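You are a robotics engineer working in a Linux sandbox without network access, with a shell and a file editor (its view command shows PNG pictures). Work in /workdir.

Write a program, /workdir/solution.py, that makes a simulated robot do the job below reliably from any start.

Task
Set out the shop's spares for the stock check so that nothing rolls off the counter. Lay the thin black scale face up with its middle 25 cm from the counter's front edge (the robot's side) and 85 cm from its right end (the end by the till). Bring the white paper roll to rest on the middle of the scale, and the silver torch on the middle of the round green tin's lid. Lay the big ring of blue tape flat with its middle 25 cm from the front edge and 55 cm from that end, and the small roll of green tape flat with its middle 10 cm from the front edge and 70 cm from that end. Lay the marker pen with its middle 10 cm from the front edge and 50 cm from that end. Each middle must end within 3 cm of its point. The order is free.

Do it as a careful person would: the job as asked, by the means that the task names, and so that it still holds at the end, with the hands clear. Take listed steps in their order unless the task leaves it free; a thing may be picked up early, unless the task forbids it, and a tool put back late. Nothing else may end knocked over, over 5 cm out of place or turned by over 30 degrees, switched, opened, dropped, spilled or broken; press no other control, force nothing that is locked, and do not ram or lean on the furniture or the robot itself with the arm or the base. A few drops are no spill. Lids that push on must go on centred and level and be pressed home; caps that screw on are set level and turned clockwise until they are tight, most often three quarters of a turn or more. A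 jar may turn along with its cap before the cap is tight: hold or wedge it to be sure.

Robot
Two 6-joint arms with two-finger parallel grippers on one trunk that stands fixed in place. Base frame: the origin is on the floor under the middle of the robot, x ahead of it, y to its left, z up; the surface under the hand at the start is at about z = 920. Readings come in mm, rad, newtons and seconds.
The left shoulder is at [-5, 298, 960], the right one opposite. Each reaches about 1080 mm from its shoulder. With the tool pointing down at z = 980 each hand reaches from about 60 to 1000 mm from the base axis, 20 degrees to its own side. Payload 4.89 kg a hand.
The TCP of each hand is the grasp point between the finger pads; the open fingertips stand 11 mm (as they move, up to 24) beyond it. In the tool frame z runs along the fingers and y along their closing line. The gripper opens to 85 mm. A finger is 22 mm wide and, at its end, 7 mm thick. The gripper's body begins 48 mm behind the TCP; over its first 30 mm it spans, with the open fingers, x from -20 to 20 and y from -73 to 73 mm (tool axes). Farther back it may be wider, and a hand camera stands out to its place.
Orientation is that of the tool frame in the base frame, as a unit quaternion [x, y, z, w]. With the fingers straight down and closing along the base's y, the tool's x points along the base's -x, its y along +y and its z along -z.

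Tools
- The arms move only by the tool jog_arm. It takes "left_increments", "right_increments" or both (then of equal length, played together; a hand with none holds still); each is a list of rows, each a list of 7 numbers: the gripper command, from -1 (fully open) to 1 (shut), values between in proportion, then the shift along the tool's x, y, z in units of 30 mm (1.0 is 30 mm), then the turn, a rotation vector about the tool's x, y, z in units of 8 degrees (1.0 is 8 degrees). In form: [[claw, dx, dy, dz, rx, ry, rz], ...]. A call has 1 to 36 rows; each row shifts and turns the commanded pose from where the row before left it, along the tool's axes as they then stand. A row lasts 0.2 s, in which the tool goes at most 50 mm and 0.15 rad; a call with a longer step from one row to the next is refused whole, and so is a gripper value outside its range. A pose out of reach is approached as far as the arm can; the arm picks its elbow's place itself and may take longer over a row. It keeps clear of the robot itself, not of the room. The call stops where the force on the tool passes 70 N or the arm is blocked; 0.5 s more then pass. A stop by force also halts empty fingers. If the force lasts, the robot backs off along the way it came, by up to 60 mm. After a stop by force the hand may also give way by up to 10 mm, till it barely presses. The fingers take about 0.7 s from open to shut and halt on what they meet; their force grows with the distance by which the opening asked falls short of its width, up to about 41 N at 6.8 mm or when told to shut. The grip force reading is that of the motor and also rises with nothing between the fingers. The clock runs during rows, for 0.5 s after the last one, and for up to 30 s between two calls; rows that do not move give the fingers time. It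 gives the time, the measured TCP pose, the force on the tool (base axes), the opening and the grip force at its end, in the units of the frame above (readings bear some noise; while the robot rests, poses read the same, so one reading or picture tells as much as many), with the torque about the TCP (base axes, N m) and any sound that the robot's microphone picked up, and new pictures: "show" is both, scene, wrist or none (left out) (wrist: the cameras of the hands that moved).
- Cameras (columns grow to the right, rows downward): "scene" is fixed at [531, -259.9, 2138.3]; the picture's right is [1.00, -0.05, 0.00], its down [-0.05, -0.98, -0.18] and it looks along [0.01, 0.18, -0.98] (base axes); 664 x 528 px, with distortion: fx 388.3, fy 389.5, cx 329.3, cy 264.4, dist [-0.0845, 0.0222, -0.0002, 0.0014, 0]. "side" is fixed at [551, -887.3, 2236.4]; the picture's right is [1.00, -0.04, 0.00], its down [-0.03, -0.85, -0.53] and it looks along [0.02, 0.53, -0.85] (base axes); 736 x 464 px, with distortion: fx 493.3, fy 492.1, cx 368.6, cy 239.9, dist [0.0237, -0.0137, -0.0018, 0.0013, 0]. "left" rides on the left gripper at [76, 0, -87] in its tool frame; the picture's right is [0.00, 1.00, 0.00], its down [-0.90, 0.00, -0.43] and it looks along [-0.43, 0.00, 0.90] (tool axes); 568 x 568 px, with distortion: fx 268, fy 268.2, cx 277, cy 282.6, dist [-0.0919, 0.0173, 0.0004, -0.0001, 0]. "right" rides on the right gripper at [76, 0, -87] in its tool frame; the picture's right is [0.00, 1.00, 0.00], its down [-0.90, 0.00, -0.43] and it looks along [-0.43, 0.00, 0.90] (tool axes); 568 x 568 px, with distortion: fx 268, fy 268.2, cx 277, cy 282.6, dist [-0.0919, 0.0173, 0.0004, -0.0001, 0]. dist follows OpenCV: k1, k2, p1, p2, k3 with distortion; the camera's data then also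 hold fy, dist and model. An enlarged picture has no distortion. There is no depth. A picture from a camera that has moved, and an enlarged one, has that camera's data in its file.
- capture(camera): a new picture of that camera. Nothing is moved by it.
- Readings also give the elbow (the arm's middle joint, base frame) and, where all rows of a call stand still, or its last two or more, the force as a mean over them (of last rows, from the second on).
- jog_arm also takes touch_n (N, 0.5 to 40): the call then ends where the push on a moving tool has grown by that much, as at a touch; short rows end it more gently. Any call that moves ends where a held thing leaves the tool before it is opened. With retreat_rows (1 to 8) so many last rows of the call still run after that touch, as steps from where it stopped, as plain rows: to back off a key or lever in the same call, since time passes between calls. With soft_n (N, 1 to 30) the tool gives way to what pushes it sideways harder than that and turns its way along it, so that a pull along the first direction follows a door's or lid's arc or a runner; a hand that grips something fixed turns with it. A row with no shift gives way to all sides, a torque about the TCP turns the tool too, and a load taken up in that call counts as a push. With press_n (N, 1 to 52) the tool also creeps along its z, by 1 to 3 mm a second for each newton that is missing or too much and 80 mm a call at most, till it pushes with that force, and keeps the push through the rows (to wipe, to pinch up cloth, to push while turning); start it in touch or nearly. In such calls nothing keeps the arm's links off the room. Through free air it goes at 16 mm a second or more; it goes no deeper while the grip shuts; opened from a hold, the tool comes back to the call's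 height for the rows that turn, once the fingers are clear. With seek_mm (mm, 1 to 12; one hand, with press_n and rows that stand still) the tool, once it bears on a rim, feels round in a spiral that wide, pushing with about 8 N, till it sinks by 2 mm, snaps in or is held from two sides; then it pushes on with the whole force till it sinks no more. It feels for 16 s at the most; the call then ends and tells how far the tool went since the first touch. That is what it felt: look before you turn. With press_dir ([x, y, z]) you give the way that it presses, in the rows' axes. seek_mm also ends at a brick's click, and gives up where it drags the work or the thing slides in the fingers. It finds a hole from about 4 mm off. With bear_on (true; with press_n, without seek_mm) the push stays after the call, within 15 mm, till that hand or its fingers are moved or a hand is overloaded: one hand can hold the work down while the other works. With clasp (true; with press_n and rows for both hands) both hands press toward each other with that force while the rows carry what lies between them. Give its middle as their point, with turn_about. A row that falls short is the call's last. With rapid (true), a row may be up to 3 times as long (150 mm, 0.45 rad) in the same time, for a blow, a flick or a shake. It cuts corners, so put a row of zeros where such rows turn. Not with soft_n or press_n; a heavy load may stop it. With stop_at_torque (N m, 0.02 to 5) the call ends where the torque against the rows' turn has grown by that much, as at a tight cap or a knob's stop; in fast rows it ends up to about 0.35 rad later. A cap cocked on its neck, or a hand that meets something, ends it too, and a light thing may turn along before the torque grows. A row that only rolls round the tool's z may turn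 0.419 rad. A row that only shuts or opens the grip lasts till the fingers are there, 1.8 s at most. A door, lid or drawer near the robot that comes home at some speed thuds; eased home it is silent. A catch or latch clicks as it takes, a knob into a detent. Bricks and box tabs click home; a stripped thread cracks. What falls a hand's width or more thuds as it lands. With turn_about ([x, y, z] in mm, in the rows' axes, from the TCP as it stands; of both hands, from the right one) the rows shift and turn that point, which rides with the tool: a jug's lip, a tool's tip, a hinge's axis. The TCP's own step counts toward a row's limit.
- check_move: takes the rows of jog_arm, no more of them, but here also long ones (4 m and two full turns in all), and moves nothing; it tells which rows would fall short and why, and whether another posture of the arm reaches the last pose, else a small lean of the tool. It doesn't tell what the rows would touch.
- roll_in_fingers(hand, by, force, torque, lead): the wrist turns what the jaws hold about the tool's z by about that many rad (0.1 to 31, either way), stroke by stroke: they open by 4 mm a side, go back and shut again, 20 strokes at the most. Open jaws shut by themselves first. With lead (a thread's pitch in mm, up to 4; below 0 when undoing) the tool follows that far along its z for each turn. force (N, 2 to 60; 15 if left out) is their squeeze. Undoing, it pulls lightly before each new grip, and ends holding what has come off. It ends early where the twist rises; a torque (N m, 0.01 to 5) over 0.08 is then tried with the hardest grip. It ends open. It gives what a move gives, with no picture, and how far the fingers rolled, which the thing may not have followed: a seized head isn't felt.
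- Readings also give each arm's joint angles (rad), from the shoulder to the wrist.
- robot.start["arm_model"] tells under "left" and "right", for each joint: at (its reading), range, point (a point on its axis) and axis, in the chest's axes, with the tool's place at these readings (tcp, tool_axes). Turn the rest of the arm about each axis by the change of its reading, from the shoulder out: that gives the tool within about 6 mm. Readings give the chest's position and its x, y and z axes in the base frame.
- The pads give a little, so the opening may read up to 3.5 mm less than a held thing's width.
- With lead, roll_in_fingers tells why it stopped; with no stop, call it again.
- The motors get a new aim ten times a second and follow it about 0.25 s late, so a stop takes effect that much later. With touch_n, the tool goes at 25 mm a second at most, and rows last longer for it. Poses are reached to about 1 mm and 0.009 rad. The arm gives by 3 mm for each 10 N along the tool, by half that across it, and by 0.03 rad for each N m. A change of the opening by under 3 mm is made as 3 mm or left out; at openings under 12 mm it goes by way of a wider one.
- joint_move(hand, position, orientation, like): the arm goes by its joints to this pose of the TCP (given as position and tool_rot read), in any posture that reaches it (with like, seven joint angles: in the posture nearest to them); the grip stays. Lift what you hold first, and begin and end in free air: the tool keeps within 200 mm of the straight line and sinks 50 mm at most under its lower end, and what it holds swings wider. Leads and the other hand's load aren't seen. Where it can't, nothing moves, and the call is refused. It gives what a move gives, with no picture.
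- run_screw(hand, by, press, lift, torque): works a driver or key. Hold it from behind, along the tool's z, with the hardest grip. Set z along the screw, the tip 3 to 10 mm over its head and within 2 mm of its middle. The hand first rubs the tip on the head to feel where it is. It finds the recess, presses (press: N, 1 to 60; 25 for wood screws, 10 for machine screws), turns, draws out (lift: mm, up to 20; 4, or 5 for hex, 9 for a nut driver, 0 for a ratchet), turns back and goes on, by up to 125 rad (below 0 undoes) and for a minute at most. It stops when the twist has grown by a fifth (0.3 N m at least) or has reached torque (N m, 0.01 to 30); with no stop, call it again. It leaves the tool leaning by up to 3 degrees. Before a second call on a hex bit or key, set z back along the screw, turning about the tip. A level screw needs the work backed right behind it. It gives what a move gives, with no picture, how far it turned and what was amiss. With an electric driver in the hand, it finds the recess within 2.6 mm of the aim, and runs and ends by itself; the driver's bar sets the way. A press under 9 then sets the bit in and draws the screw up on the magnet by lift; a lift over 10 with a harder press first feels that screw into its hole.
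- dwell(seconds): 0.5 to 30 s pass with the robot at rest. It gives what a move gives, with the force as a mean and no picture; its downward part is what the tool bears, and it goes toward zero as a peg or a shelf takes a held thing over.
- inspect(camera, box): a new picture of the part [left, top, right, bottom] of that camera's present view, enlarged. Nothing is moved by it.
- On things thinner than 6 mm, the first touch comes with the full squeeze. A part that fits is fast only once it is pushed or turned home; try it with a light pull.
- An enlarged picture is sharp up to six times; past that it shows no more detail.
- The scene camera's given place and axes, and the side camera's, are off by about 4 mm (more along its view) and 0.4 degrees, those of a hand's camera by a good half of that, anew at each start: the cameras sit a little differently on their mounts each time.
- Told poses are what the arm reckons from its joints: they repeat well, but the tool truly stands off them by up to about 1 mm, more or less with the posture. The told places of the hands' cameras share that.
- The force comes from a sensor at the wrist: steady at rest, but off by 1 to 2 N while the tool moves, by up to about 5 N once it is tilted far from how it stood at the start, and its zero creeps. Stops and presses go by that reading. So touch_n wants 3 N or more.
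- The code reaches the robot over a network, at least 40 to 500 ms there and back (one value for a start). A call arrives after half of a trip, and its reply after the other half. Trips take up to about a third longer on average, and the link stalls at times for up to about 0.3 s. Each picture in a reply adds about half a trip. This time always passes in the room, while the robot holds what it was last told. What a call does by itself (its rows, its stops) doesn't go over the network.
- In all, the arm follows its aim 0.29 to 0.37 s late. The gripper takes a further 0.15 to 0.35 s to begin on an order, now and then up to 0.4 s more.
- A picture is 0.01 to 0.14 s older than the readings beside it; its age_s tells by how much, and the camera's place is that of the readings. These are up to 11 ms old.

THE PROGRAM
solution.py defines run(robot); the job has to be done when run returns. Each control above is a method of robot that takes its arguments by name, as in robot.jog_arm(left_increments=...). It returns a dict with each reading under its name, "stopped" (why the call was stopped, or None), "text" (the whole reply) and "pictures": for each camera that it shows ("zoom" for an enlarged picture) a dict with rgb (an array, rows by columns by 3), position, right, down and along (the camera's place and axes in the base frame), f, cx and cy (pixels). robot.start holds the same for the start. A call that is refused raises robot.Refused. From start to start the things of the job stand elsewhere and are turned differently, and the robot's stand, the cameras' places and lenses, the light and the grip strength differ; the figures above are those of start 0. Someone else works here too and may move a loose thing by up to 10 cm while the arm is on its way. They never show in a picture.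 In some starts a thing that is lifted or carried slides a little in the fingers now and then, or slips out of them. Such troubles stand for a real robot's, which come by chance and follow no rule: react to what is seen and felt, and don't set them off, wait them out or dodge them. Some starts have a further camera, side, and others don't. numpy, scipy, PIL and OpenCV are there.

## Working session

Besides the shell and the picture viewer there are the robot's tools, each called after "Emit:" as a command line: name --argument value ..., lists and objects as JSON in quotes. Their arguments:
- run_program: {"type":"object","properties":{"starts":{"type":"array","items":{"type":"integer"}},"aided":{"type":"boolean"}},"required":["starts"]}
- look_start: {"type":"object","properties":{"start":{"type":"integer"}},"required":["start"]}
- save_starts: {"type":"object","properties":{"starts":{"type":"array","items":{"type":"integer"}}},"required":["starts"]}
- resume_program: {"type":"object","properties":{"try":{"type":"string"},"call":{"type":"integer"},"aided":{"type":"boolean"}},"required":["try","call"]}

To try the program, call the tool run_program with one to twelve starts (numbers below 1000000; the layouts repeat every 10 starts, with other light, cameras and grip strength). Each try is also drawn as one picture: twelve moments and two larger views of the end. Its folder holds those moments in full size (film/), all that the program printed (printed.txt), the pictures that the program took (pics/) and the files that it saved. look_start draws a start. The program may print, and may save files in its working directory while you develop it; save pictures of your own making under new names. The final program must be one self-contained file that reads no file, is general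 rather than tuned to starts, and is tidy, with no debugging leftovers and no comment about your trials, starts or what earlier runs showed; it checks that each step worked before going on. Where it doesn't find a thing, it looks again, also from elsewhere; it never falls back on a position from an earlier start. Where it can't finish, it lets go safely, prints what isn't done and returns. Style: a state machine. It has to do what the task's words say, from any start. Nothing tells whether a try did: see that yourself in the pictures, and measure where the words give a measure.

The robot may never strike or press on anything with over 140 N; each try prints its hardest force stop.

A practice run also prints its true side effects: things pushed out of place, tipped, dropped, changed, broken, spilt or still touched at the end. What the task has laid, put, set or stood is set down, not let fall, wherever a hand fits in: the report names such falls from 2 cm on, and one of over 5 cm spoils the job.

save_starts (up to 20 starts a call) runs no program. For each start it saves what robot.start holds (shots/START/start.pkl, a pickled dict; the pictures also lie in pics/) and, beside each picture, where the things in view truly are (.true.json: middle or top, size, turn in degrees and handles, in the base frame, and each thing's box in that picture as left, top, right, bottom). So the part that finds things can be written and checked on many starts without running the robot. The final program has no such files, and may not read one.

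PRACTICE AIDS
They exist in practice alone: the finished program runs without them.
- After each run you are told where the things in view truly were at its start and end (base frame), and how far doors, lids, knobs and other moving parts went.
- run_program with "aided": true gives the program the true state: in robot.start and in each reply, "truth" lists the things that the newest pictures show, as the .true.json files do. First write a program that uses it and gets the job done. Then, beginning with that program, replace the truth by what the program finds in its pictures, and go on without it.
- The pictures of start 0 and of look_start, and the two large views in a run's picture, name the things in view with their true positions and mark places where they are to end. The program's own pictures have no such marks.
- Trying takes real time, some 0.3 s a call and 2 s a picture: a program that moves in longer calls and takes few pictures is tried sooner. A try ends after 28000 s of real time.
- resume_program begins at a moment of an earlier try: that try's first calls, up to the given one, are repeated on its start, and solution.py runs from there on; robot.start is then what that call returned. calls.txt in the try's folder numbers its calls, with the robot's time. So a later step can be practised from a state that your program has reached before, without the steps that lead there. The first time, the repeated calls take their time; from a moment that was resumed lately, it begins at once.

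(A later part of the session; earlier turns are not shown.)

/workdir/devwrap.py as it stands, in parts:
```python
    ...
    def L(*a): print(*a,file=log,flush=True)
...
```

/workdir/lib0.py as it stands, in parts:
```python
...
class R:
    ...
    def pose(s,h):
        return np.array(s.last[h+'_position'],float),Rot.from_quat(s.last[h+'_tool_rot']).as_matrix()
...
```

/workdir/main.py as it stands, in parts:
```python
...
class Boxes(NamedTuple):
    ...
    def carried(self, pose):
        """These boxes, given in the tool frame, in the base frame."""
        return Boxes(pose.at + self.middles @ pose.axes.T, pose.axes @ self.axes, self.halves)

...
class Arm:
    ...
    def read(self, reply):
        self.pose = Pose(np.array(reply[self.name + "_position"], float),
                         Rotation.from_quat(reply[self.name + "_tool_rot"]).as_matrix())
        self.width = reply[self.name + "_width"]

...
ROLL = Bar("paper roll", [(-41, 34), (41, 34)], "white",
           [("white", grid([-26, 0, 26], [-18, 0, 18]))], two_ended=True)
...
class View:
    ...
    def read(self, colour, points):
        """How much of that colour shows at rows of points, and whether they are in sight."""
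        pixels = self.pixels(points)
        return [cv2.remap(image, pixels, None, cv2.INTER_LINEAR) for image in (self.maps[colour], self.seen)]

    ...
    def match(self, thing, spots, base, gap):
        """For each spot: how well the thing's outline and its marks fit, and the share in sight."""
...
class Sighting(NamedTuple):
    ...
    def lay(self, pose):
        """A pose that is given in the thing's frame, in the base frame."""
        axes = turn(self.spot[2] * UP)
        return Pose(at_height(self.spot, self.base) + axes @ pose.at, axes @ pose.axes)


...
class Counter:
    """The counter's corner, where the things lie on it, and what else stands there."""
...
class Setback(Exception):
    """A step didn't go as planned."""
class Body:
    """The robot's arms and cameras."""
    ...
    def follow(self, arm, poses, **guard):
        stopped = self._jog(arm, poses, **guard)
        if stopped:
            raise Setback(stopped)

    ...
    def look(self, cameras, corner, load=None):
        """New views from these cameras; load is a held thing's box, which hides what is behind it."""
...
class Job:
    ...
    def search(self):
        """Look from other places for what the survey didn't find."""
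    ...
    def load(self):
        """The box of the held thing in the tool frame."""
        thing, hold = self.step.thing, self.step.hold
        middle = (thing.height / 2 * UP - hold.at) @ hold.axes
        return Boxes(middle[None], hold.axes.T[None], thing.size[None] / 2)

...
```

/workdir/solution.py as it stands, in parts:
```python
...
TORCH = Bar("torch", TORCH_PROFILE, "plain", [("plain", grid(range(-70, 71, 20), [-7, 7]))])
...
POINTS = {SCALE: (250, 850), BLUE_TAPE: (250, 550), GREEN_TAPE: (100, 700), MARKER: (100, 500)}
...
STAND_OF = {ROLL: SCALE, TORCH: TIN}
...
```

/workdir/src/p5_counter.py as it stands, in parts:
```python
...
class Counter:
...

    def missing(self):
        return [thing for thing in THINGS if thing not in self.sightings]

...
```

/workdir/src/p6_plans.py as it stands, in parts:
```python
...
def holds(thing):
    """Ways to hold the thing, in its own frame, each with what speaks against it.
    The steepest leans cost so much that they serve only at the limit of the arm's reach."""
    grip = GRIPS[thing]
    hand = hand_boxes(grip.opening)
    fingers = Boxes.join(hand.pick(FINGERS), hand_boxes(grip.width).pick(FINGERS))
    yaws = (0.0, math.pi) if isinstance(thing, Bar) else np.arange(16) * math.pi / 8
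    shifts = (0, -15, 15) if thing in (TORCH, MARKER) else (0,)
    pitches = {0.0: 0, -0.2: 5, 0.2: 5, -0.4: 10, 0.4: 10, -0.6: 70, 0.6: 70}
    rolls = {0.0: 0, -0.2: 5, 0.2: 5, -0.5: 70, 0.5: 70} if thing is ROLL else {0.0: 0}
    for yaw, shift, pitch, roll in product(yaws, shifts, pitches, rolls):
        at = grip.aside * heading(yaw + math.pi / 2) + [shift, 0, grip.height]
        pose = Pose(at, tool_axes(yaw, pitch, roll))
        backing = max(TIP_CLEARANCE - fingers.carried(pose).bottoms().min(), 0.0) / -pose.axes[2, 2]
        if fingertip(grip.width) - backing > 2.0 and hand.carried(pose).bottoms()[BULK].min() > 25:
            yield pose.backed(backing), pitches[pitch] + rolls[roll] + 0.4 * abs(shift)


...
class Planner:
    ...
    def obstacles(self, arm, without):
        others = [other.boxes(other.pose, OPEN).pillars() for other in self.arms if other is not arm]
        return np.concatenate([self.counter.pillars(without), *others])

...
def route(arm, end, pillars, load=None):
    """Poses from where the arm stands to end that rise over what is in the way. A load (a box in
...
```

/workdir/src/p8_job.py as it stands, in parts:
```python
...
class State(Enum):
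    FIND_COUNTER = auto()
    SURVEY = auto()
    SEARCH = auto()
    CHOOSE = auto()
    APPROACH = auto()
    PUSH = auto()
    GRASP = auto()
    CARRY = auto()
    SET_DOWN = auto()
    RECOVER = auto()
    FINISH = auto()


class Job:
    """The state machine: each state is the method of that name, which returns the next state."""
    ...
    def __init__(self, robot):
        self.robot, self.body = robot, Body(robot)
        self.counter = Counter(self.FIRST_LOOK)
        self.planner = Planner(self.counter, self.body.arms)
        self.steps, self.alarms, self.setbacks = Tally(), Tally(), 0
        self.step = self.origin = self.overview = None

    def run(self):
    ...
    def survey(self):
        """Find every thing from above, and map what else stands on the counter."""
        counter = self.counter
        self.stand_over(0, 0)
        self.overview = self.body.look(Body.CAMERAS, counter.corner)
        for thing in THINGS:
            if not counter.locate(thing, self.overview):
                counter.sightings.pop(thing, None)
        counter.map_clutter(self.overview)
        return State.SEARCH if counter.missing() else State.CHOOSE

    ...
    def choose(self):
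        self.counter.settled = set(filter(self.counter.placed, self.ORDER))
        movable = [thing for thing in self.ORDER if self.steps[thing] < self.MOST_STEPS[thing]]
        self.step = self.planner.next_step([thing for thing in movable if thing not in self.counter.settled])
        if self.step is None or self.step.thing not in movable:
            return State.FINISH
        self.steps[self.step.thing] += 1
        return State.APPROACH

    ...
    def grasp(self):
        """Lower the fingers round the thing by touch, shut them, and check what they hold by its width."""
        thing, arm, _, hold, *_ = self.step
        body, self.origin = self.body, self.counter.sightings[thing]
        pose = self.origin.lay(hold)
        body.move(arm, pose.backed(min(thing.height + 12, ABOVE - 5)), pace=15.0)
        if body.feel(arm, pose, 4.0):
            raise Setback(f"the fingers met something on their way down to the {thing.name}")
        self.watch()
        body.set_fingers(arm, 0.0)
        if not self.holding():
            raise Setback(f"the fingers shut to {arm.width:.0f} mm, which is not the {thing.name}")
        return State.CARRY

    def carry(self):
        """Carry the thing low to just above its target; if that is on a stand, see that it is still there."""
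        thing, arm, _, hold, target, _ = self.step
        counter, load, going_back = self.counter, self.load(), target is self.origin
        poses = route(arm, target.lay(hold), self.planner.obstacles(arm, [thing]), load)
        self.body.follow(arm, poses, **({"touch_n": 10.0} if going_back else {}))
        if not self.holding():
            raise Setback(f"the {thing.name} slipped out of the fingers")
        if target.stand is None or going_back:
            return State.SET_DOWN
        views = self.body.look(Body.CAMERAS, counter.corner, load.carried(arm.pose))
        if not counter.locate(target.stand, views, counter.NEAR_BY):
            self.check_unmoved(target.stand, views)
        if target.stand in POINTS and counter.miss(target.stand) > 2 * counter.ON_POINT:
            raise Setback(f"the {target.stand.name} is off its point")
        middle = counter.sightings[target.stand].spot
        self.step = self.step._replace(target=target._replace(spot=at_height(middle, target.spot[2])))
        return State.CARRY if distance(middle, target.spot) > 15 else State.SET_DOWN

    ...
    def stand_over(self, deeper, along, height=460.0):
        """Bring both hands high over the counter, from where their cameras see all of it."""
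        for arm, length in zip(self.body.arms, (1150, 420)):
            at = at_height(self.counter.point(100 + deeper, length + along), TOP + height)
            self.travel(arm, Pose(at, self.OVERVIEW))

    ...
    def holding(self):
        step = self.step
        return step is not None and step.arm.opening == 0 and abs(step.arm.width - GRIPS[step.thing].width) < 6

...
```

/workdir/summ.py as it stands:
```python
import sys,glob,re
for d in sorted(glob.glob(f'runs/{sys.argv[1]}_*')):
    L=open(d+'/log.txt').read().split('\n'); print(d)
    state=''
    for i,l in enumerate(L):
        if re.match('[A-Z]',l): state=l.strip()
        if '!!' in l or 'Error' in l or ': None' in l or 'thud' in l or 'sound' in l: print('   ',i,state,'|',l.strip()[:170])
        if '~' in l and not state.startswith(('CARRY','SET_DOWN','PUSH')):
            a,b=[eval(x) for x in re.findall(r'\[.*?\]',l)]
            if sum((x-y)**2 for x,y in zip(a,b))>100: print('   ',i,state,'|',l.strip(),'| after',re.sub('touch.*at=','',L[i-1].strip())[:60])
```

```bash
cd /workdir; n=$(grep -n "step torch" runs/014_start70/log.txt | head -1 | cut -d: -f1); sed -n "$n,+125p" runs/014_start70/log.txt | cut -c1-210
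```

```text
  step torch left [720.65 372.3    4.71] None lean 0.60
APPROACH torch
    #35 t=61.5 left rows=3 touch=None at=[530.6, 412.7, 1380.0] w=56.4 F=[-0.5, 0.2, -0.6] 
    #36 t=65.8 left rows=17 touch=None at=[469.3, 348.4, 1086.8] w=56.4 F=[1.7, -0.1, 1.2] 
    #39 look 8 ['scene', 'left', 'right']
      torch: [472.77, 270.8, 4.72] on None score 1.04 close True err [-0.2, 0.8] 0.0s
    #40 t=68.8 left rows=6 touch=None at=[473.0, 315.4, 1005.6] w=56.4 F=[1.5, 0.1, 0.9] 
    #43 look 9 ['scene', 'left', 'right']
      torch: [472.18, 270.07, 4.71] on None score 1.04 close True err [-0.8, 0.1] 0.0s
GRASP torch
    #44 t=71.4 left rows=3 touch=None at=[472.6, 305.4, 993.5] w=56.4 F=[1.5, 0.4, 1.3] 
    #45 t=74.8 left rows=12 touch=4.0 at=[472.4, 274.1, 948.5] w=56.4 F=[1.2, 0.5, 0.8] 
    #48 look 10 ['scene', 'left', 'right']
    #49 t=77.9 left rows=3 touch=None at=[472.3, 274.0, 948.6] w=29.6 F=[1.4, 0.2, 2.0] 
CARRY torch
    #50 t=84.8 left rows=30 touch=None at=[719.6, 376.0, 1058.6] w=26.9 F=[-0.2, -0.1, -1.7] 
        ~ torch [473.0, 270.0, 942.0] -> [720.0, 362.0, 1022.0] yaw -92.0 tilt 48
        ~ tin of butter cookies [718.0, 376.0, 959.0] -> [833.0, 357.0, 959.0] yaw -23.0 tilt 0
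    #53 look 11 ['scene', 'left', 'right']
      tin: [831.12, 354.38, 0.0] on None score 0.90 close False err [-1.9, -2.6] 0.0s
CARRY torch
    #54 t=88.4 left rows=8 touch=None at=[831.8, 358.6, 1058.2] w=26.9 F=[0.7, -0.8, -1.8] 
        ~ torch [720.0, 362.0, 1022.0] -> [832.0, 345.0, 1021.0] yaw -93.0 tilt 49
        ~ tin of butter cookies [833.0, 357.0, 959.0] -> [932.0, 372.0, 959.0] yaw -2.0 tilt 0
    #57 look 12 ['scene', 'left', 'right']
      tin: [929.7, 369.33, 0.0] on None score 0.94 close False err [-2.3, -2.7] 0.0s
CARRY torch
    #58 t=91.5 left rows=7 touch=None at=[929.2, 373.9, 1063.5] w=26.9 F=[0.2, -0.8, -1.3] 
        ~ torch [832.0, 345.0, 1021.0] -> [935.0, 360.0, 1028.0] yaw -82.0 tilt 49
        ~ tin of butter cookies [932.0, 372.0, 959.0] -> [1022.0, 413.0, 959.0] yaw 15.0 tilt 0
    #61 look 13 ['scene', 'left', 'right']
      tin: [929.7, 369.33, 0.0] on None score 0.94 close False err [-92.3, -43.7] 0.0s
      watch tin: True None shares [0.65, 0.41, 0.53] truly 102
  !! Setback('the tin is not where it was')
RECOVER torch
CARRY torch
    #62 t=103.9 left rows=30 touch=10.0 at=[760.1, 420.7, 968.3] w=26.0 F=[0.7, 0.5, 1.5] stopped in row 14 (left hand): the force on the tool changed by as much as was asked; the comma
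        ~ torch [935.0, 360.0, 1028.0] -> [763.0, 401.0, 943.0] yaw -91.0 tilt 6
  !! Setback("stopped in row 14 (left hand): the force on the tool changed by as much as was asked; the commanded pose now lies on the row's line, as far along as the tool got")
RECOVER torch
    #63 t=105.1 left rows=26 touch=3.0 at=[760.1, 420.7, 968.3] w=26.0 F=[1.1, 0.4, 1.5] stopped in row 3 (left hand): the force on the tool changed by as much as was asked; the comman
    #64 t=106.9 left rows=3 touch=None at=[760.1, 420.7, 968.3] w=31.3 F=[0.7, 0.6, 1.0] 
        ~ torch [763.0, 401.0, 943.0] -> [766.0, 401.0, 942.0] yaw -91.0 tilt 0
    #65 t=108.6 left rows=3 touch=None at=[760.1, 420.7, 968.3] w=56.4 F=[0.7, 0.3, 1.0] 
    #66 t=110.8 left rows=7 touch=None at=[753.7, 460.4, 1026.3] w=56.4 F=[0.8, 0.2, 1.3] 
    #67 t=112.8 left rows=6 touch=None at=[753.9, 460.7, 1119.9] w=56.4 F=[1.2, -0.2, 0.4] 
SURVEY 
    #68 t=117.0 left rows=17 touch=None at=[531.6, 412.8, 1379.8] w=56.4 F=[0.1, -0.3, -0.6] 
    #71 look 14 ['scene', 'left', 'right']
      tin: [1026.56, 408.85, 0.0] on None score 0.90 close False err [4.6, -4.2] 0.1s
      scale: [595.45, 60.97, 0.01] on None score 0.97 close False err [-0.5, -4.0] 0.0s
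      blue tape: [641.57, -384.54, 0.0] on None score 1.12 close False err [-1.4, 0.5] 0.0s
      green tape: [524.43, -130.42, 0.0] on None score 1.12 close False err [-0.6, -0.4] 0.0s
      paper roll: [755.03, -56.42, 2.52] on None score 1.12 close True err [-2.0, -0.4] 0.0s
      torch: [767.96, 397.19, 4.75] on None score 0.92 close False err [2.0, -3.8] 4.2s
      marker pen: [679.9, -555.29, 4.72] on None score 1.05 close False err [-1.1, 0.7] 0.0s
CHOOSE 
  step torch left [1026.56  408.85    5.79] None lean 0.60
APPROACH torch
    #72 t=124.2 left rows=3 touch=None at=[531.7, 412.7, 1379.9] w=56.4 F=[0.1, -0.5, -0.7] 
    #73 t=128.4 left rows=17 touch=None at=[764.9, 481.6, 1086.1] w=56.4 F=[1.3, 0.2, 0.3] 
    #76 look 15 ['scene', 'left', 'right']
      torch: [767.57, 402.02, 4.7] on None score 1.06 close True err [1.6, 1.0] 0.0s
    #77 t=131.6 left rows=6 touch=None at=[767.8, 446.7, 1005.4] w=56.4 F=[1.5, -0.1, 0.9] 
    #80 look 16 ['scene', 'left', 'right']
      torch: [766.99, 400.98, 4.7] on None score 1.02 close True err [1.0, -0.0] 0.0s
GRASP torch
    #81 t=134.0 left rows=3 touch=None at=[767.5, 435.6, 993.9] w=56.4 F=[1.0, 0.2, 0.8] 
    #82 t=137.2 left rows=12 touch=4.0 at=[767.4, 405.9, 947.1] w=56.4 F=[1.7, 0.5, 1.2] 
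    #85 look 17 ['scene', 'left', 'right']
    #86 t=140.0 left rows=3 touch=None at=[767.1, 405.9, 947.2] w=29.6 F=[1.0, -0.7, 0.7] 
CARRY torch
    #87 t=146.3 left rows=27 touch=None at=[1023.2, 409.7, 1059.9] w=29.6 F=[0.6, 0.2, -2.6] 
        ~ torch [767.0, 401.0, 942.0] -> [1028.0, 408.0, 1055.0] yaw -29.0 tilt 0
    #90 look 18 ['scene', 'left', 'right']
      tin: [1023.16, 413.79, 0.0] on None score 1.03 close False err [1.2, 0.8] 0.0s
SET_DOWN torch
    #91 t=148.5 left rows=2 touch=None at=[1018.8, 415.5, 1058.1] w=29.6 F=[0.4, 0.3, -2.3] 
        ~ torch [1028.0, 408.0, 1055.0] -> [1024.0, 414.0, 1053.0] yaw -29.0 tilt 0
    #92 t=154.3 left rows=31 touch=3.0 at=[1019.7, 415.9, 1025.4] w=29.6 F=[1.2, -0.2, 0.1] stopped in row 26 (left hand): the force on the tool changed by as much as was asked; the comma
        ~ torch [1024.0, 414.0, 1053.0] -> [1025.0, 414.0, 1020.0] yaw -28.0 tilt 0
    #93 t=155.9 left rows=3 touch=None at=[1019.6, 415.9, 1025.4] w=34.9 F=[0.4, -0.1, 0.1] 
    #94 t=157.6 left rows=3 touch=None at=[1019.6, 415.9, 1025.4] w=55.9 F=[0.3, -0.1, 0.1] 
    #95 t=159.8 left rows=7 touch=None at=[984.3, 434.0, 1083.2] w=55.9 F=[1.1, 0.2, -0.4] 
    #96 t=161.8 left rows=6 touch=None at=[948.3, 453.7, 1163.6] w=55.9 F=[0.8, 0.1, -0.4] 
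    #97 look 19 ['left']
      tin: [1022.38, 414.82, 0.0] on None score 0.95 close True err [0.4, 1.8] 0.0s
      torch: [1023.25, 414.5, 5.78] on tin score 1.06 close True err [-1.7, 0.5] 0.0s
SURVEY 
    #98 t=167.8 left rows=24 touch=None at=[530.5, 413.8, 1379.5] w=55.9 F=[0.0, -0.3, -0.4] 
    #101 look 20 ['scene', 'left', 'right']
      tin: [1022.38, 414.82, 0.0] on None score 0.95 close True err [0.4, 1.8] 0.1s
      scale: [596.02, 61.84, 0.02] on None score 0.98 close False err [0.0, -3.2] 0.0s
      blue tape: [641.53, -384.43, 0.0] on None score 1.12 close False err [-1.5, 0.6] 0.0s
      green tape: [524.42, -130.4, 0.0] on None score 1.12 close False err [-0.6, -0.4] 0.0s
      paper roll: [755.03, -56.42, 2.52] on None score 1.12 close True err [-2.0, -0.4] 0.0s
      torch: [1031.33, 404.43, 5.88] on tin score 1.09 close False err [6.3, -9.6] 0.1s
      marker pen: [679.89, -555.31, 4.71] on None score 1.05 close False err [-1.1, 0.7] 0.0s
CHOOSE 
  step torch left [1022.38  414.82    5.88] None lean 0.60
APPROACH torch
    #102 t=170.8 left rows=3 touch=None at=[530.6, 413.7, 1379.6] w=55.9 F=[0.1, 0.0, -0.3] 
    #103 t=176.7 left rows=25 touch=None at=[952.9, 438.0, 1163.7] w=55.9 F=[0.5, 0.7, -0.5] 
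    #106 look 21 ['scene', 'left', 'right']
      watch torch: False score 1.03 d 19 shares [0.26, 1.0, 1.0] truly 11
      tin: [1022.08, 414.3, 0.0] on None score 0.92 close True err [0.1, 1.3] 0.0s
      torch: [1022.9, 413.45, 5.79] on tin score 1.03 close True err [-2.1, -0.5] 0.1s
SURVEY 
    #107 t=183.8 left rows=25 touch=None at=[531.3, 412.4, 1380.3] w=55.9 F=[0.3, 0.4, -1.0] 
    #110 look 22 ['scene', 'left', 'right']
      tin: [1022.08, 414.3, 0.0] on None score 0.92 close True err [0.1, 1.3] 0.1s
      scale: [595.89, 62.57, 0.02] on None score 0.97 close False err [-0.1, -2.4] 0.0s
      blue tape: [641.48, -384.43, 0.0] on None score 1.12 close False err [-1.5, 0.6] 0.0s
      green tape: [524.42, -130.35, 0.0] on None score 1.12 close False err [-0.6, -0.3] 0.0s
      paper roll: [755.03, -56.42, 2.52] on None score 1.12 close True err [-2.0, -0.4] 0.0s
      torch: [1031.95, 405.35, 5.87] on tin score 1.08 close False err [7.0, -8.6] 0.0s
      marker pen: [679.84, -555.42, 4.72] on None score 1.05 close False err [-1.2, 0.6] 0.0s
CHOOSE 
  step torch left [1022.08  414.3     5.87] None lean 0.60
APPROACH torch
    #111 t=186.8 left rows=3 touch=None at=[531.4, 412.3, 1380.2] w=55.9 F=[0.2, 0.0, -1.1] 
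    #112 t=192.7 left rows=25 touch=None at=[953.9, 440.0, 1163.5] w=55.9 F=[-0.1, 0.1, 0.0] 
    #115 look 23 ['scene', 'left', 'right']
      watch torch: False score 1.04 d 18 shares [0.25, 1.0, 1.0] truly 11
      tin: [1022.02, 414.37, 0.0] on None score 0.92 close True err [0.0, 1.4] 0.0s
      torch: [1023.28, 413.78, 5.8] on tin score 1.04 close True err [-1.7, -0.2] 0.0s
```

View /workdir/runs/014_start70/film.png

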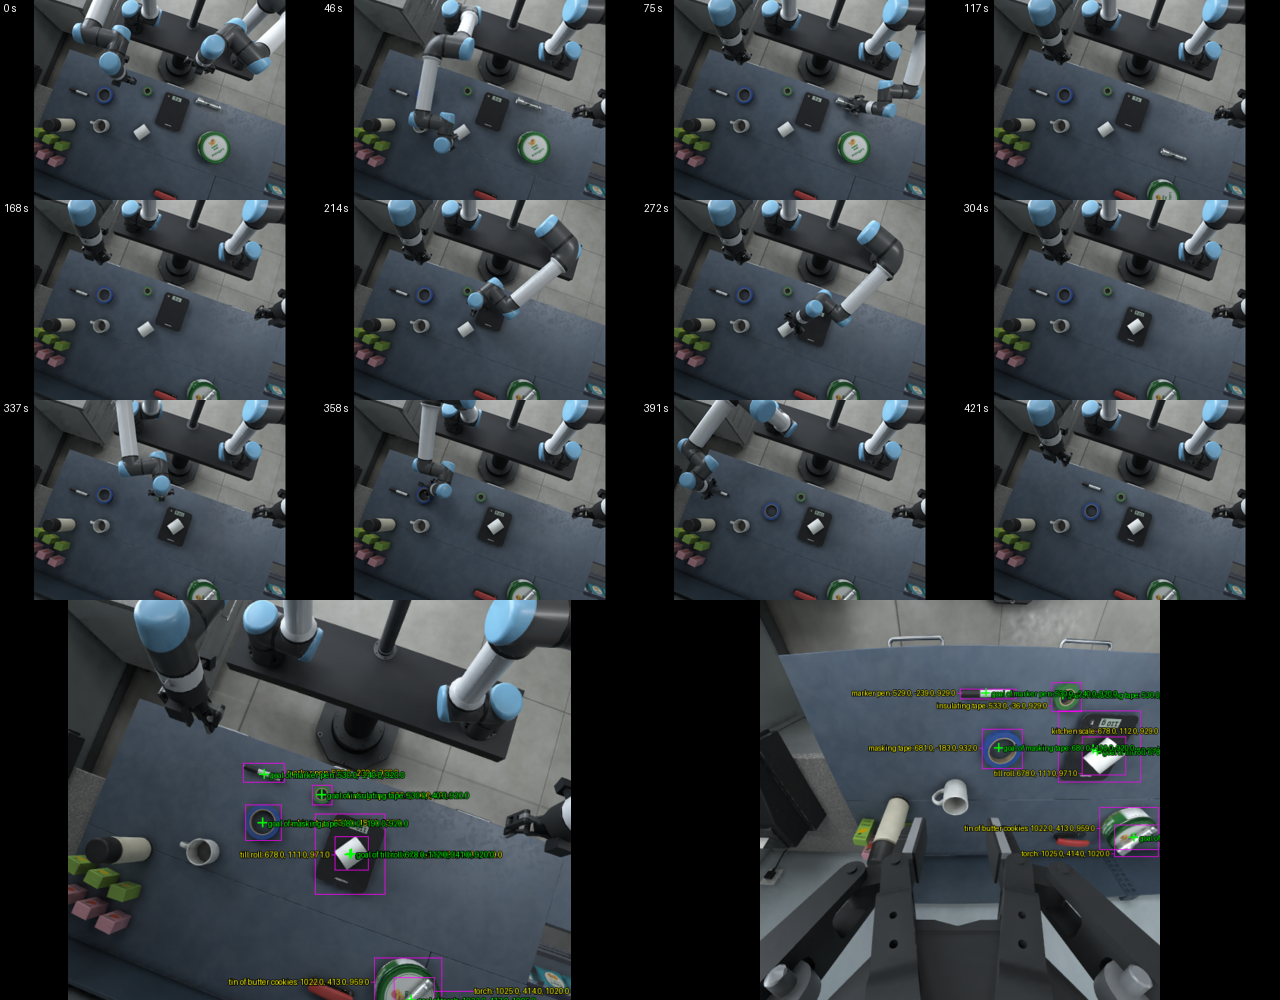

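```bash
cd /workdir; cat slide.py; ls runs | cut -c1-3 | uniq -c; python slide.py '0*' | head -100
```

```text
import sys,glob,re,numpy as np
N={'torch':'torch','paper roll':'till roll','green tape':'insulating tape','blue tape':'masking tape','marker pen':'marker pen'}
Z={'torch':942,'paper roll':953,'green tape':929,'blue tape':932,'marker pen':929}
for d in sorted(glob.glob(f'runs/{sys.argv[1]}')):
    try: L=open(d+'/log.txt').read().split('\n')
    except: continue
    out=[]; state=th=None; z0=None; cur={}
    for i,l in enumerate(L):
        if re.match('[A-Z]',l): state,_,th=l.strip().partition(' ')
        m=re.search(r't=([\d.]+) .*at=(\[.*?\]) w=([-\d.]+)',l)
        if m:
            at=eval(m[2]); w=float(m[3]); t=float(m[1]); tilt=None
            for k in L[i+1:i+4]:
                if not k.strip().startswith('~'): break
                n=k.strip()[2:].split(' [')[0]; cur[n]=(eval(re.findall(r'\[.*?\]',k)[1]),k.split('tilt')[1].strip())
            if state=='GRASP' and th in N: z0=at[2]-cur.get(N[th],([0,0,Z[th]],))[0][2]; t0=t; w0=w
            if state=='CARRY' and N[th] in cur:
                c,tl=cur[N[th]]; dz=at[2]-c[2]-z0
                if abs(dz)>2.5 or 'left the' in l or (abs(float(tl))>4 and th!='paper roll'): out.append(f"{th}: dz {dz:.0f} tilt {tl} w {w0}->{w} dt {t-t0:.1f} z {at[2]:.0f}{' OUT' if 'left the' in l else ''}")
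    print(d[5:],'; '.join(out))
      1 002
      1 003
     10 004
      3 006
     10 007
     10 008
      8 009
      1 010
      1 011
      8 012
      4 013
      4 014
006_start20 
006_start24 torch: dz 88 tilt 0 w 29.6->0.0 dt 1.5 z 1037 OUT; blue tape: dz 16 tilt 0 w 18.0->17.7 dt 3.0 z 963
006_start29 
007_start30 
007_start31 
007_start32 
007_start33 
007_start34 torch: dz -4 tilt 1 w 29.7->29.7 dt 6.2 z 1024
007_start35 
007_start36 green tape: dz 22 tilt 0 w 60.3->0.0 dt 2.6 z 963 OUT; blue tape: dz 31 tilt 0 w 19.5->0.0 dt 2.3 z 978 OUT
007_start37 
007_start38 
007_start39 
008_start40 
008_start41 torch: dz 16 tilt 1 w 29.7->28.3 dt 8.2 z 1040; torch: dz 16 tilt 1 w 29.7->28.3 dt 10.0 z 1039; torch: dz 32 tilt 0 w 29.7->0.0 dt 29.6 z 979 OUT; torch: dz 18 tilt 37 w 29.7->28.0 dt 7.3 z 1040; torch: dz 0 tilt 36 w 29.7->29.7 dt 2.0 z 1040
008_start42 
008_start43 
008_start44 
008_start45 
008_start46 
008_start47 
008_start48 
008_start49 
009_start24 green tape: dz 20 tilt 0 w 60.9->0.0 dt 3.1 z 962 OUT
009_start36 blue tape: dz 50 tilt 0 w 19.5->0.0 dt 3.0 z 996 OUT
009_start41 
009_start50 
009_start51 torch: dz -0 tilt 72 w 29.7->29.7 dt 8.4 z 1054; torch: dz 0 tilt 67 w 29.7->29.7 dt 11.3 z 1056; marker pen: dz 18 tilt 36 w 16.8->0.0 dt 5.5 z 963 OUT; marker pen: dz -0 tilt 33 w 16.8->16.8 dt 1.8 z 963
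009_start52 
009_start53 
009_start54 
011_start24 
012_start24 marker pen: dz -0 tilt 7 w 16.7->16.7 dt 4.5 z 964
012_start55 marker pen: dz -0 tilt 10 w 16.7->16.7 dt 3.1 z 962
012_start56 torch: dz 96 tilt 0 w 29.7->0.0 dt 3.4 z 1043 OUT; green tape: dz 21 tilt 0 w 60.3->0.0 dt 3.0 z 963 OUT
012_start57 
012_start58 
012_start59 
012_start61 torch: dz 16 tilt 0 w 29.7->28.4 dt 8.1 z 1058
012_start62 marker pen: dz 0 tilt 168 w 16.8->16.8 dt 6.3 z 963
013_start63 
013_start64 
013_start65 
013_start66 
014_start67 
014_start69 
014_start70 torch: dz 30 tilt 48 w 29.6->26.9 dt 6.9 z 1059; torch: dz 31 tilt 49 w 29.6->26.9 dt 10.5 z 1058; torch: dz 29 tilt 49 w 29.6->26.9 dt 13.6 z 1064; torch: dz 19 tilt 6 w 29.6->26.0 dt 26.0 z 968
014_start74 
```

```bash
cd /workdir; cat > wid.py <<'EOF'
import sys,glob,re,numpy as np,collections
D=collections.defaultdict(list)
for d in sorted(glob.glob('runs/0*')):
    try: L=open(d+'/log.txt').read().split('\n')
    except: continue
    state=th=None
    for i,l in enumerate(L):
        if re.match('[A-Z]',l): state,_,th=l.strip().partition(' ')
        m=re.search(r'step (.*) (left|right) .* lean (.*)',l)
        if m: lean=m[3]
        m=re.search(r't=([\d.]+) .*at=(\[.*?\]) w=([-\d.]+)',l)
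        if m:
            w=float(m[3])
            if state=='GRASP': w0=w; first=True
            if state=='CARRY' and first:
                first=False; D[th].append((round(w-w0,1),w0,lean,d[5:]))
for th,v in D.items():
    print(th,sorted(collections.Counter(x[0] for x in v).items())); print('   w0',sorted(collections.Counter(round(x[1]) for x in v).items()))
print(sorted(collections.Counter((x[3][-1],x[2]) for x in D['torch'] if x[3]<'014').items()))
EOF
python wid.py
```

```text
torch [(-29.7, 1), (-29.6, 1), (-2.7, 1), (-1.7, 1), (-1.4, 1), (-1.3, 1), (-0.5, 1), (0.0, 47)]
   w0 [(29, 2), (30, 52)]
paper roll [(-0.6, 1), (-0.4, 2), (-0.2, 1), (0.0, 37)]
   w0 [(63, 27), (65, 14)]
green tape [(-60.9, 1), (-60.3, 2), (-0.4, 1), (0.0, 47)]
   w0 [(60, 8), (61, 20), (62, 23)]
blue tape [(-19.5, 2), (-0.5, 1), (-0.4, 1), (-0.3, 1), (0.0, 48)]
   w0 [(17, 6), (18, 11), (19, 23), (20, 13)]
marker pen [(-16.8, 1), (-0.4, 5), (-0.2, 1), (0.0, 42)]
   w0 [(16, 4), (17, 45)]
[(('0', '0.00'), 4), (('1', '0.00'), 7), (('2', '0.00'), 4), (('3', '0.00'), 4), (('4', '0.00'), 2), (('4', '0.20'), 3), (('4', '0.40'), 5), (('5', '0.00'), 3), (('5', '0.20'), 1), (('6', '0.00'), 5), (('6', '0.40'), 1), (('7', '0.00'), 3), (('8', '0.00'), 3), (('9', '0.00'), 2), (('9', '0.20'), 2)]
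```

```bash
cd /workdir; python - <<'EOF'
import glob,pickle,numpy as np,collections,re
names=collections.Counter()
for d in sorted(glob.glob('runs/0*')):
    try: L=pickle.load(open(d+'/looks.pkl','rb'))
    except Exception as e: continue
    first={}
    for l in L:
        for n,t in l['truth'].items():
            if 'centre' in t: first.setdefault(n,t['centre'])
    for n,c in first.items():
        names[n]+=1
        if n not in ('kitchen scale','till roll','torch','masking tape','insulating tape','marker pen','kitchen scale tare button'):
            e=L[-1]['truth'][n]['centre']
            if np.linalg.norm(np.subtract(e,c))>5: print(d,n,c,e)
print(names)
EOF
for r in 006 007 008 009 012 013 014; do python summ.py $r | grep "~" | cut -c1-170; done
```

```text
runs/006_start20 drink carton [1018.0, -595.0, 972.0] [1106.0, -680.0, 972.0]
runs/006_start24 drink carton [1080.0, -610.0, 972.0] [1180.0, -610.0, 972.0]
runs/006_start29 drink carton [1130.0, -560.0, 972.0] [1106.0, -730.0, 972.0]
runs/007_start30 drink carton [1018.0, -595.0, 972.0] [1118.0, -595.0, 972.0]
runs/007_start32 drink carton [1080.0, -560.0, 972.0] [1068.0, -645.0, 972.0]
runs/007_start34 drink carton [1080.0, -610.0, 972.0] [1180.0, -610.0, 972.0]
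runs/007_start35 drink carton [1056.0, -680.0, 972.0] [1068.0, -595.0, 972.0]
runs/007_start36 drink carton [1080.0, -610.0, 972.0] [1180.0, -610.0, 972.0]
runs/008_start40 drink carton [1018.0, -595.0, 972.0] [1118.0, -595.0, 972.0]
runs/008_start41 tin of butter cookies [760.0, 607.0, 959.0] [836.0, 664.0, 959.0]
runs/008_start42 drink carton [1068.0, -645.0, 972.0] [1156.0, -730.0, 972.0]
runs/008_start44 drink carton [1080.0, -610.0, 972.0] [1168.0, -695.0, 972.0]
runs/008_start45 drink carton [1056.0, -680.0, 972.0] [1068.0, -595.0, 972.0]
runs/008_start46 drink carton [1080.0, -610.0, 972.0] [1180.0, -610.0, 972.0]
runs/008_start49 drink carton [1130.0, -560.0, 972.0] [1106.0, -730.0, 972.0]
runs/009_start24 tin of butter cookies [776.0, 386.0, 959.0] [758.0, 474.0, 959.0]
runs/009_start24 drink carton [1080.0, -610.0, 972.0] [1180.0, -610.0, 972.0]
runs/009_start36 drink carton [1080.0, -610.0, 972.0] [1180.0, -610.0, 972.0]
runs/009_start50 drink carton [1018.0, -595.0, 972.0] [1106.0, -680.0, 972.0]
runs/009_start52 drink carton [1068.0, -645.0, 972.0] [1156.0, -730.0, 972.0]
runs/009_start54 drink carton [1080.0, -610.0, 972.0] [1180.0, -610.0, 972.0]
runs/011_start24 drink carton [1080.0, -610.0, 972.0] [1180.0, -610.0, 972.0]
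runs/012_start24 drink carton [1080.0, -610.0, 972.0] [1180.0, -610.0, 972.0]
runs/012_start56 drink carton [1080.0, -610.0, 972.0] [1180.0, -610.0, 972.0]
runs/012_start59 drink carton [1130.0, -560.0, 972.0] [1106.0, -730.0, 972.0]
runs/012_start62 drink carton [1068.0, -645.0, 972.0] [1156.0, -730.0, 972.0]
runs/013_start64 drink carton [1180.0, -610.0, 972.0] [1168.0, -695.0, 972.0]
runs/013_start65 drink carton [1080.0, -510.0, 972.0] [1068.0, -595.0, 972.0]
runs/013_start66 drink carton [1180.0, -610.0, 972.0] [1168.0, -695.0, 972.0]
runs/014_start70 tin of butter cookies [718.0, 376.0, 959.0] [1022.0, 413.0, 959.0]
runs/014_start70 drink carton [1030.0, -510.0, 972.0] [1118.0, -595.0, 972.0]
runs/014_start74 drink carton [1080.0, -610.0, 972.0] [1168.0, -695.0, 972.0]
Counter({'kitchen scale': 48, 'till roll': 48, 'torch': 48, 'tin of butter cookies': 48, 'masking tape': 48, 'insulating tape': 48, 'marker pen': 48, 'kitchen scale tare button': 48, 'flask cup': 48, 'cleaning drawer': 48, 'vacuum flask': 48, 'spares drawer': 48, 'stationery drawer': 48, 'mug': 48, 'stapler': 45, 'stapler arm': 44, 'drink carton': 39, 'till one key': 1})
    337 GRASP marker pen | ~ marker pen [681.0, -556.0, 929.0] -> [728.0, -634.0, 929.0] yaw -88.0 tilt 0 | after #228 t=404.5 right rows=4 [681.3, -553.9, 977.2] w=41.6 
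    402 GRASP green tape | ~ insulating tape [525.0, -130.0, 929.0] -> [486.0, -185.0, 929.0] yaw 171.0 tilt 0 | after #187 t=368.3 left rows=4 [526.1, -134.3, 973.1] w=8
    184 GRASP green tape | ~ insulating tape [570.0, -199.0, 929.0] -> [643.0, -177.0, 929.0] yaw 78.0 tilt 0 | after #95 t=202.2 right rows=4 [570.7, -200.8, 972.3] w=84
    25 APPROACH torch | ~ torch [647.0, 361.0, 942.0] -> [609.0, 432.0, 942.0] yaw -97.0 tilt 0 | after #14 t=35.8 left rows=6 [646.1, 359.1, 1017.2] w=56.4 F=[0.2,
    26 APPROACH torch | ~ tin of butter cookies [776.0, 386.0, 959.0] -> [733.0, 463.0, 959.0] yaw 61.0 tilt 0 | after #15 t=35.3 left rows=6 [610.8, 313.4, 1016.5] w=56.
    26 APPROACH torch | ~ torch [484.0, 173.0, 942.0] -> [555.0, 182.0, 942.0] yaw -78.0 tilt 59 | after #15 t=38.4 left rows=6 [479.8, 169.8, 1016.4] w=56.3 F=[-0.3
    26 APPROACH torch | ~ torch [580.0, 504.0, 942.0] -> [564.0, 597.0, 942.0] yaw -92.0 tilt 0 | after #17 t=40.6 left rows=6 [576.5, 501.9, 1016.0] w=56.4 F=[0.4,
    303 GRASP marker pen | ~ marker pen [715.0, -662.0, 929.0] -> [817.0, -663.0, 929.0] yaw -93.0 tilt 162 | after #203 t=340.9 right rows=4 [719.4, -661.4, 977.0] w=42.
    26 APPROACH torch | ~ torch [670.0, 416.0, 942.0] -> [725.0, 430.0, 942.0] yaw -89.0 tilt 0 | after #17 t=39.1 left rows=7 [670.3, 313.1, 1018.3] w=0.0 F=[0.4, 
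```

```bash
cd /workdir; python - <<'EOF'
def sub(f,a,b):
    s=open(f).read(); assert s.count(a)==1,(f,a,s.count(a)); open(f,'w').write(s.replace(a,b))
sub('src/p6_plans.py','''    pitches = {0.0: 0, -0.2: 5, 0.2: 5, -0.4: 10, 0.4: 10, -0.6: 70, 0.6: 70}
    rolls = {0.0: 0, -0.2: 5, 0.2: 5, -0.5: 70, 0.5: 70} if thing is ROLL else {0.0: 0}
''','''    pitches, rolls = {0.0: 0, -0.2: 5, 0.2: 5, -0.4: 14, 0.4: 14}, {0.0: 0}
    if thing is ROLL:
        pitches |= {-0.6: 70, 0.6: 70}
        rolls |= {-0.2: 5, 0.2: 5, -0.5: 70, 0.5: 70}
''')
sub('src/p6_plans.py','''    The steepest leans cost so much that they serve only at the limit of the arm's reach."""''','''    The paper roll is tall enough for steep leans, which serve at the limit of the arm's reach."""''')
sub('src/p8_job.py','''        self.step = self.origin = self.overview = None
''','''        self.step = self.origin = self.gripped = self.overview = None
''')
sub('src/p8_job.py','''which is not the {thing.name}")
        return State.CARRY
''','''which is not the {thing.name}")
        self.gripped = arm.width
        return State.CARRY
''')
sub('src/p8_job.py','''        """Carry the thing low to just above its target; if that is on a stand, see that it is still there."""
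        thing, arm, _, hold, target, _ = self.step
        counter, load, going_back = self.counter, self.load(), target is self.origin
        poses = route(arm, target.lay(hold), self.planner.obstacles(arm, [thing]), load)
        self.body.follow(arm, poses, **({"touch_n": 10.0} if going_back else {}))
        if not self.holding():
            raise Setback(f"the {thing.name} slipped out of the fingers")
        if target.stand is None or going_back:
            return State.SET_DOWN
        views = self.body.look(Body.CAMERAS, counter.corner, load.carried(arm.pose))
        if not counter.locate''','''        """Carry the thing low to just above its target. One that has slid in the fingers may hang
        down, so it isn't taken over the edge of a stand."""
        thing, arm, _, hold, target, _ = self.step
        going_back = target is self.origin
        poses = route(arm, target.lay(hold), self.planner.obstacles(arm, [thing]), self.load())
        onto_stand = target.stand is not None and not going_back
        if onto_stand:
            risen = next(n for n, pose in enumerate([arm.pose, *poses]) if pose.at[2] > poses[-1].at[2] - 5)
            self.body.follow(arm, poses[:risen])
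            if abs(arm.width - self.gripped) > 1.0:
                raise Setback(f"the {thing.name} has slid in the fingers")
            poses = poses[risen:]
        self.body.follow(arm, poses, **({"touch_n": 10.0} if going_back else {}))
        if not self.holding():
            raise Setback(f"the {thing.name} slipped out of the fingers")
        return State.AIM if onto_stand else State.SET_DOWN

    def aim(self):
        """See that the stand is still under the carried thing, and take its middle anew."""
        counter, arm, target = self.counter, self.step.arm, self.step.target
        views = self.body.look(Body.CAMERAS, counter.corner, self.load().carried(arm.pose))
        if not counter.locate''')
sub('src/p8_job.py','''    CARRY = auto()
''','''    CARRY = auto()
    AIM = auto()
''')
EOF
./build.sh dev; python t7.py 2>&1 | grep -E "torch|^ +\(" | cut -c1-150
```

```text
   torch      left   to [ 290. 1117.] way None lean 0.00 tw -1.62 -1.43 st 0.48 0.77 gap 40 40 z 946 0.3s rows 29 maxrise 110 0.1s
   (7, [])
   torch      left   to [ 328. 1391.] way None lean 0.00 tw -1.84 -1.14 st 0.54 0.83 gap 40 40 z 946 0.8s rows 37 maxrise 110 0.2s
   (7, [])
   torch      left   to [ 299. 1366.] way None lean 0.00 tw -1.13 -1.17 st 0.52 0.85 gap 40 40 z 946 1.0s rows 26 maxrise 110 0.3s
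   (7, [])
   torch      left   to [ 267. 1406.] way None lean 0.00 tw -1.81 -1.12 st 0.59 0.83 gap 18 40 z 946 1.1s rows 34 maxrise 110 0.4s
   (7, [])
   torch      left   to [ 298. 1225.] way None lean 0.20 tw -1.60 -0.43 st 0.62 0.76 gap 14 40 z 948 0.8s rows 16 maxrise 113 0.1s
   (7, [])
   torch      left   to [ 370. 1284.] way None lean 0.00 tw -1.38 -1.27 st 0.67 0.92 gap 40 40 z 946 1.4s rows 24 maxrise 110 0.1s
   (7, [])
   torch      left   to [ 276. 1150.] way None lean 0.00 tw 1.49 1.60 st 0.56 0.82 gap 40 40 z 946 0.6s rows 24 maxrise 110 0.2s
   (7, [])
   torch      left   to [ 342. 1222.] way None lean 0.00 tw -1.47 -1.40 st 0.65 0.88 gap 22 40 z 946 1.7s rows 19 maxrise 110 0.3s
   (7, [])
   torch      left   to [ 343. 1104.] way None lean 0.00 tw -1.54 -1.54 st 0.56 0.83 gap 40 40 z 946 0.6s rows 15 maxrise 110 0.1s
   (7, [])
   torch      left   to [ 343. 1348.] way None lean 0.00 tw -1.17 -1.24 st 0.57 0.95 gap 40 40 z 946 2.4s rows 31 maxrise 110 0.1s
   (7, [])
```

```bash
cd /workdir; python - <<'EOF'
def sub(f,a,b):
    s=open(f).read(); assert s.count(a)==1,(f,a,s.count(a)); open(f,'w').write(s.replace(a,b))
sub('src/p5_counter.py','''    def missing(self):''','''    def settle(self):
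        self.settled = set(filter(self.placed, (*POINTS, *STAND_OF)))

    def missing(self):''')
sub('src/p8_job.py','''        counter = self.counter
        self.stand_over(0, 0)
        self.overview''','''        counter = self.counter
        counter.settle()
        self.stand_over(0, 0)
        self.overview''')
sub('src/p8_job.py',"self.counter.settled = set(filter(self.counter.placed, self.ORDER))","self.counter.settle()")
EOF
cat > devhack.py <<'EOF'

# ======== hack: pretend one slide of the torch and of the roll ========
_g=Job.grasp; _todo=[TORCH,ROLL]
def _grasp(s):
    r=_g(s)
    if s.step.thing in _todo: _todo.remove(s.step.thing); s.gripped+=2
    return r
Job.grasp=_grasp
EOF
./build.sh dev; cat devhack.py >> solution.py; python -c "import solution"
```

```text
(no output)
```

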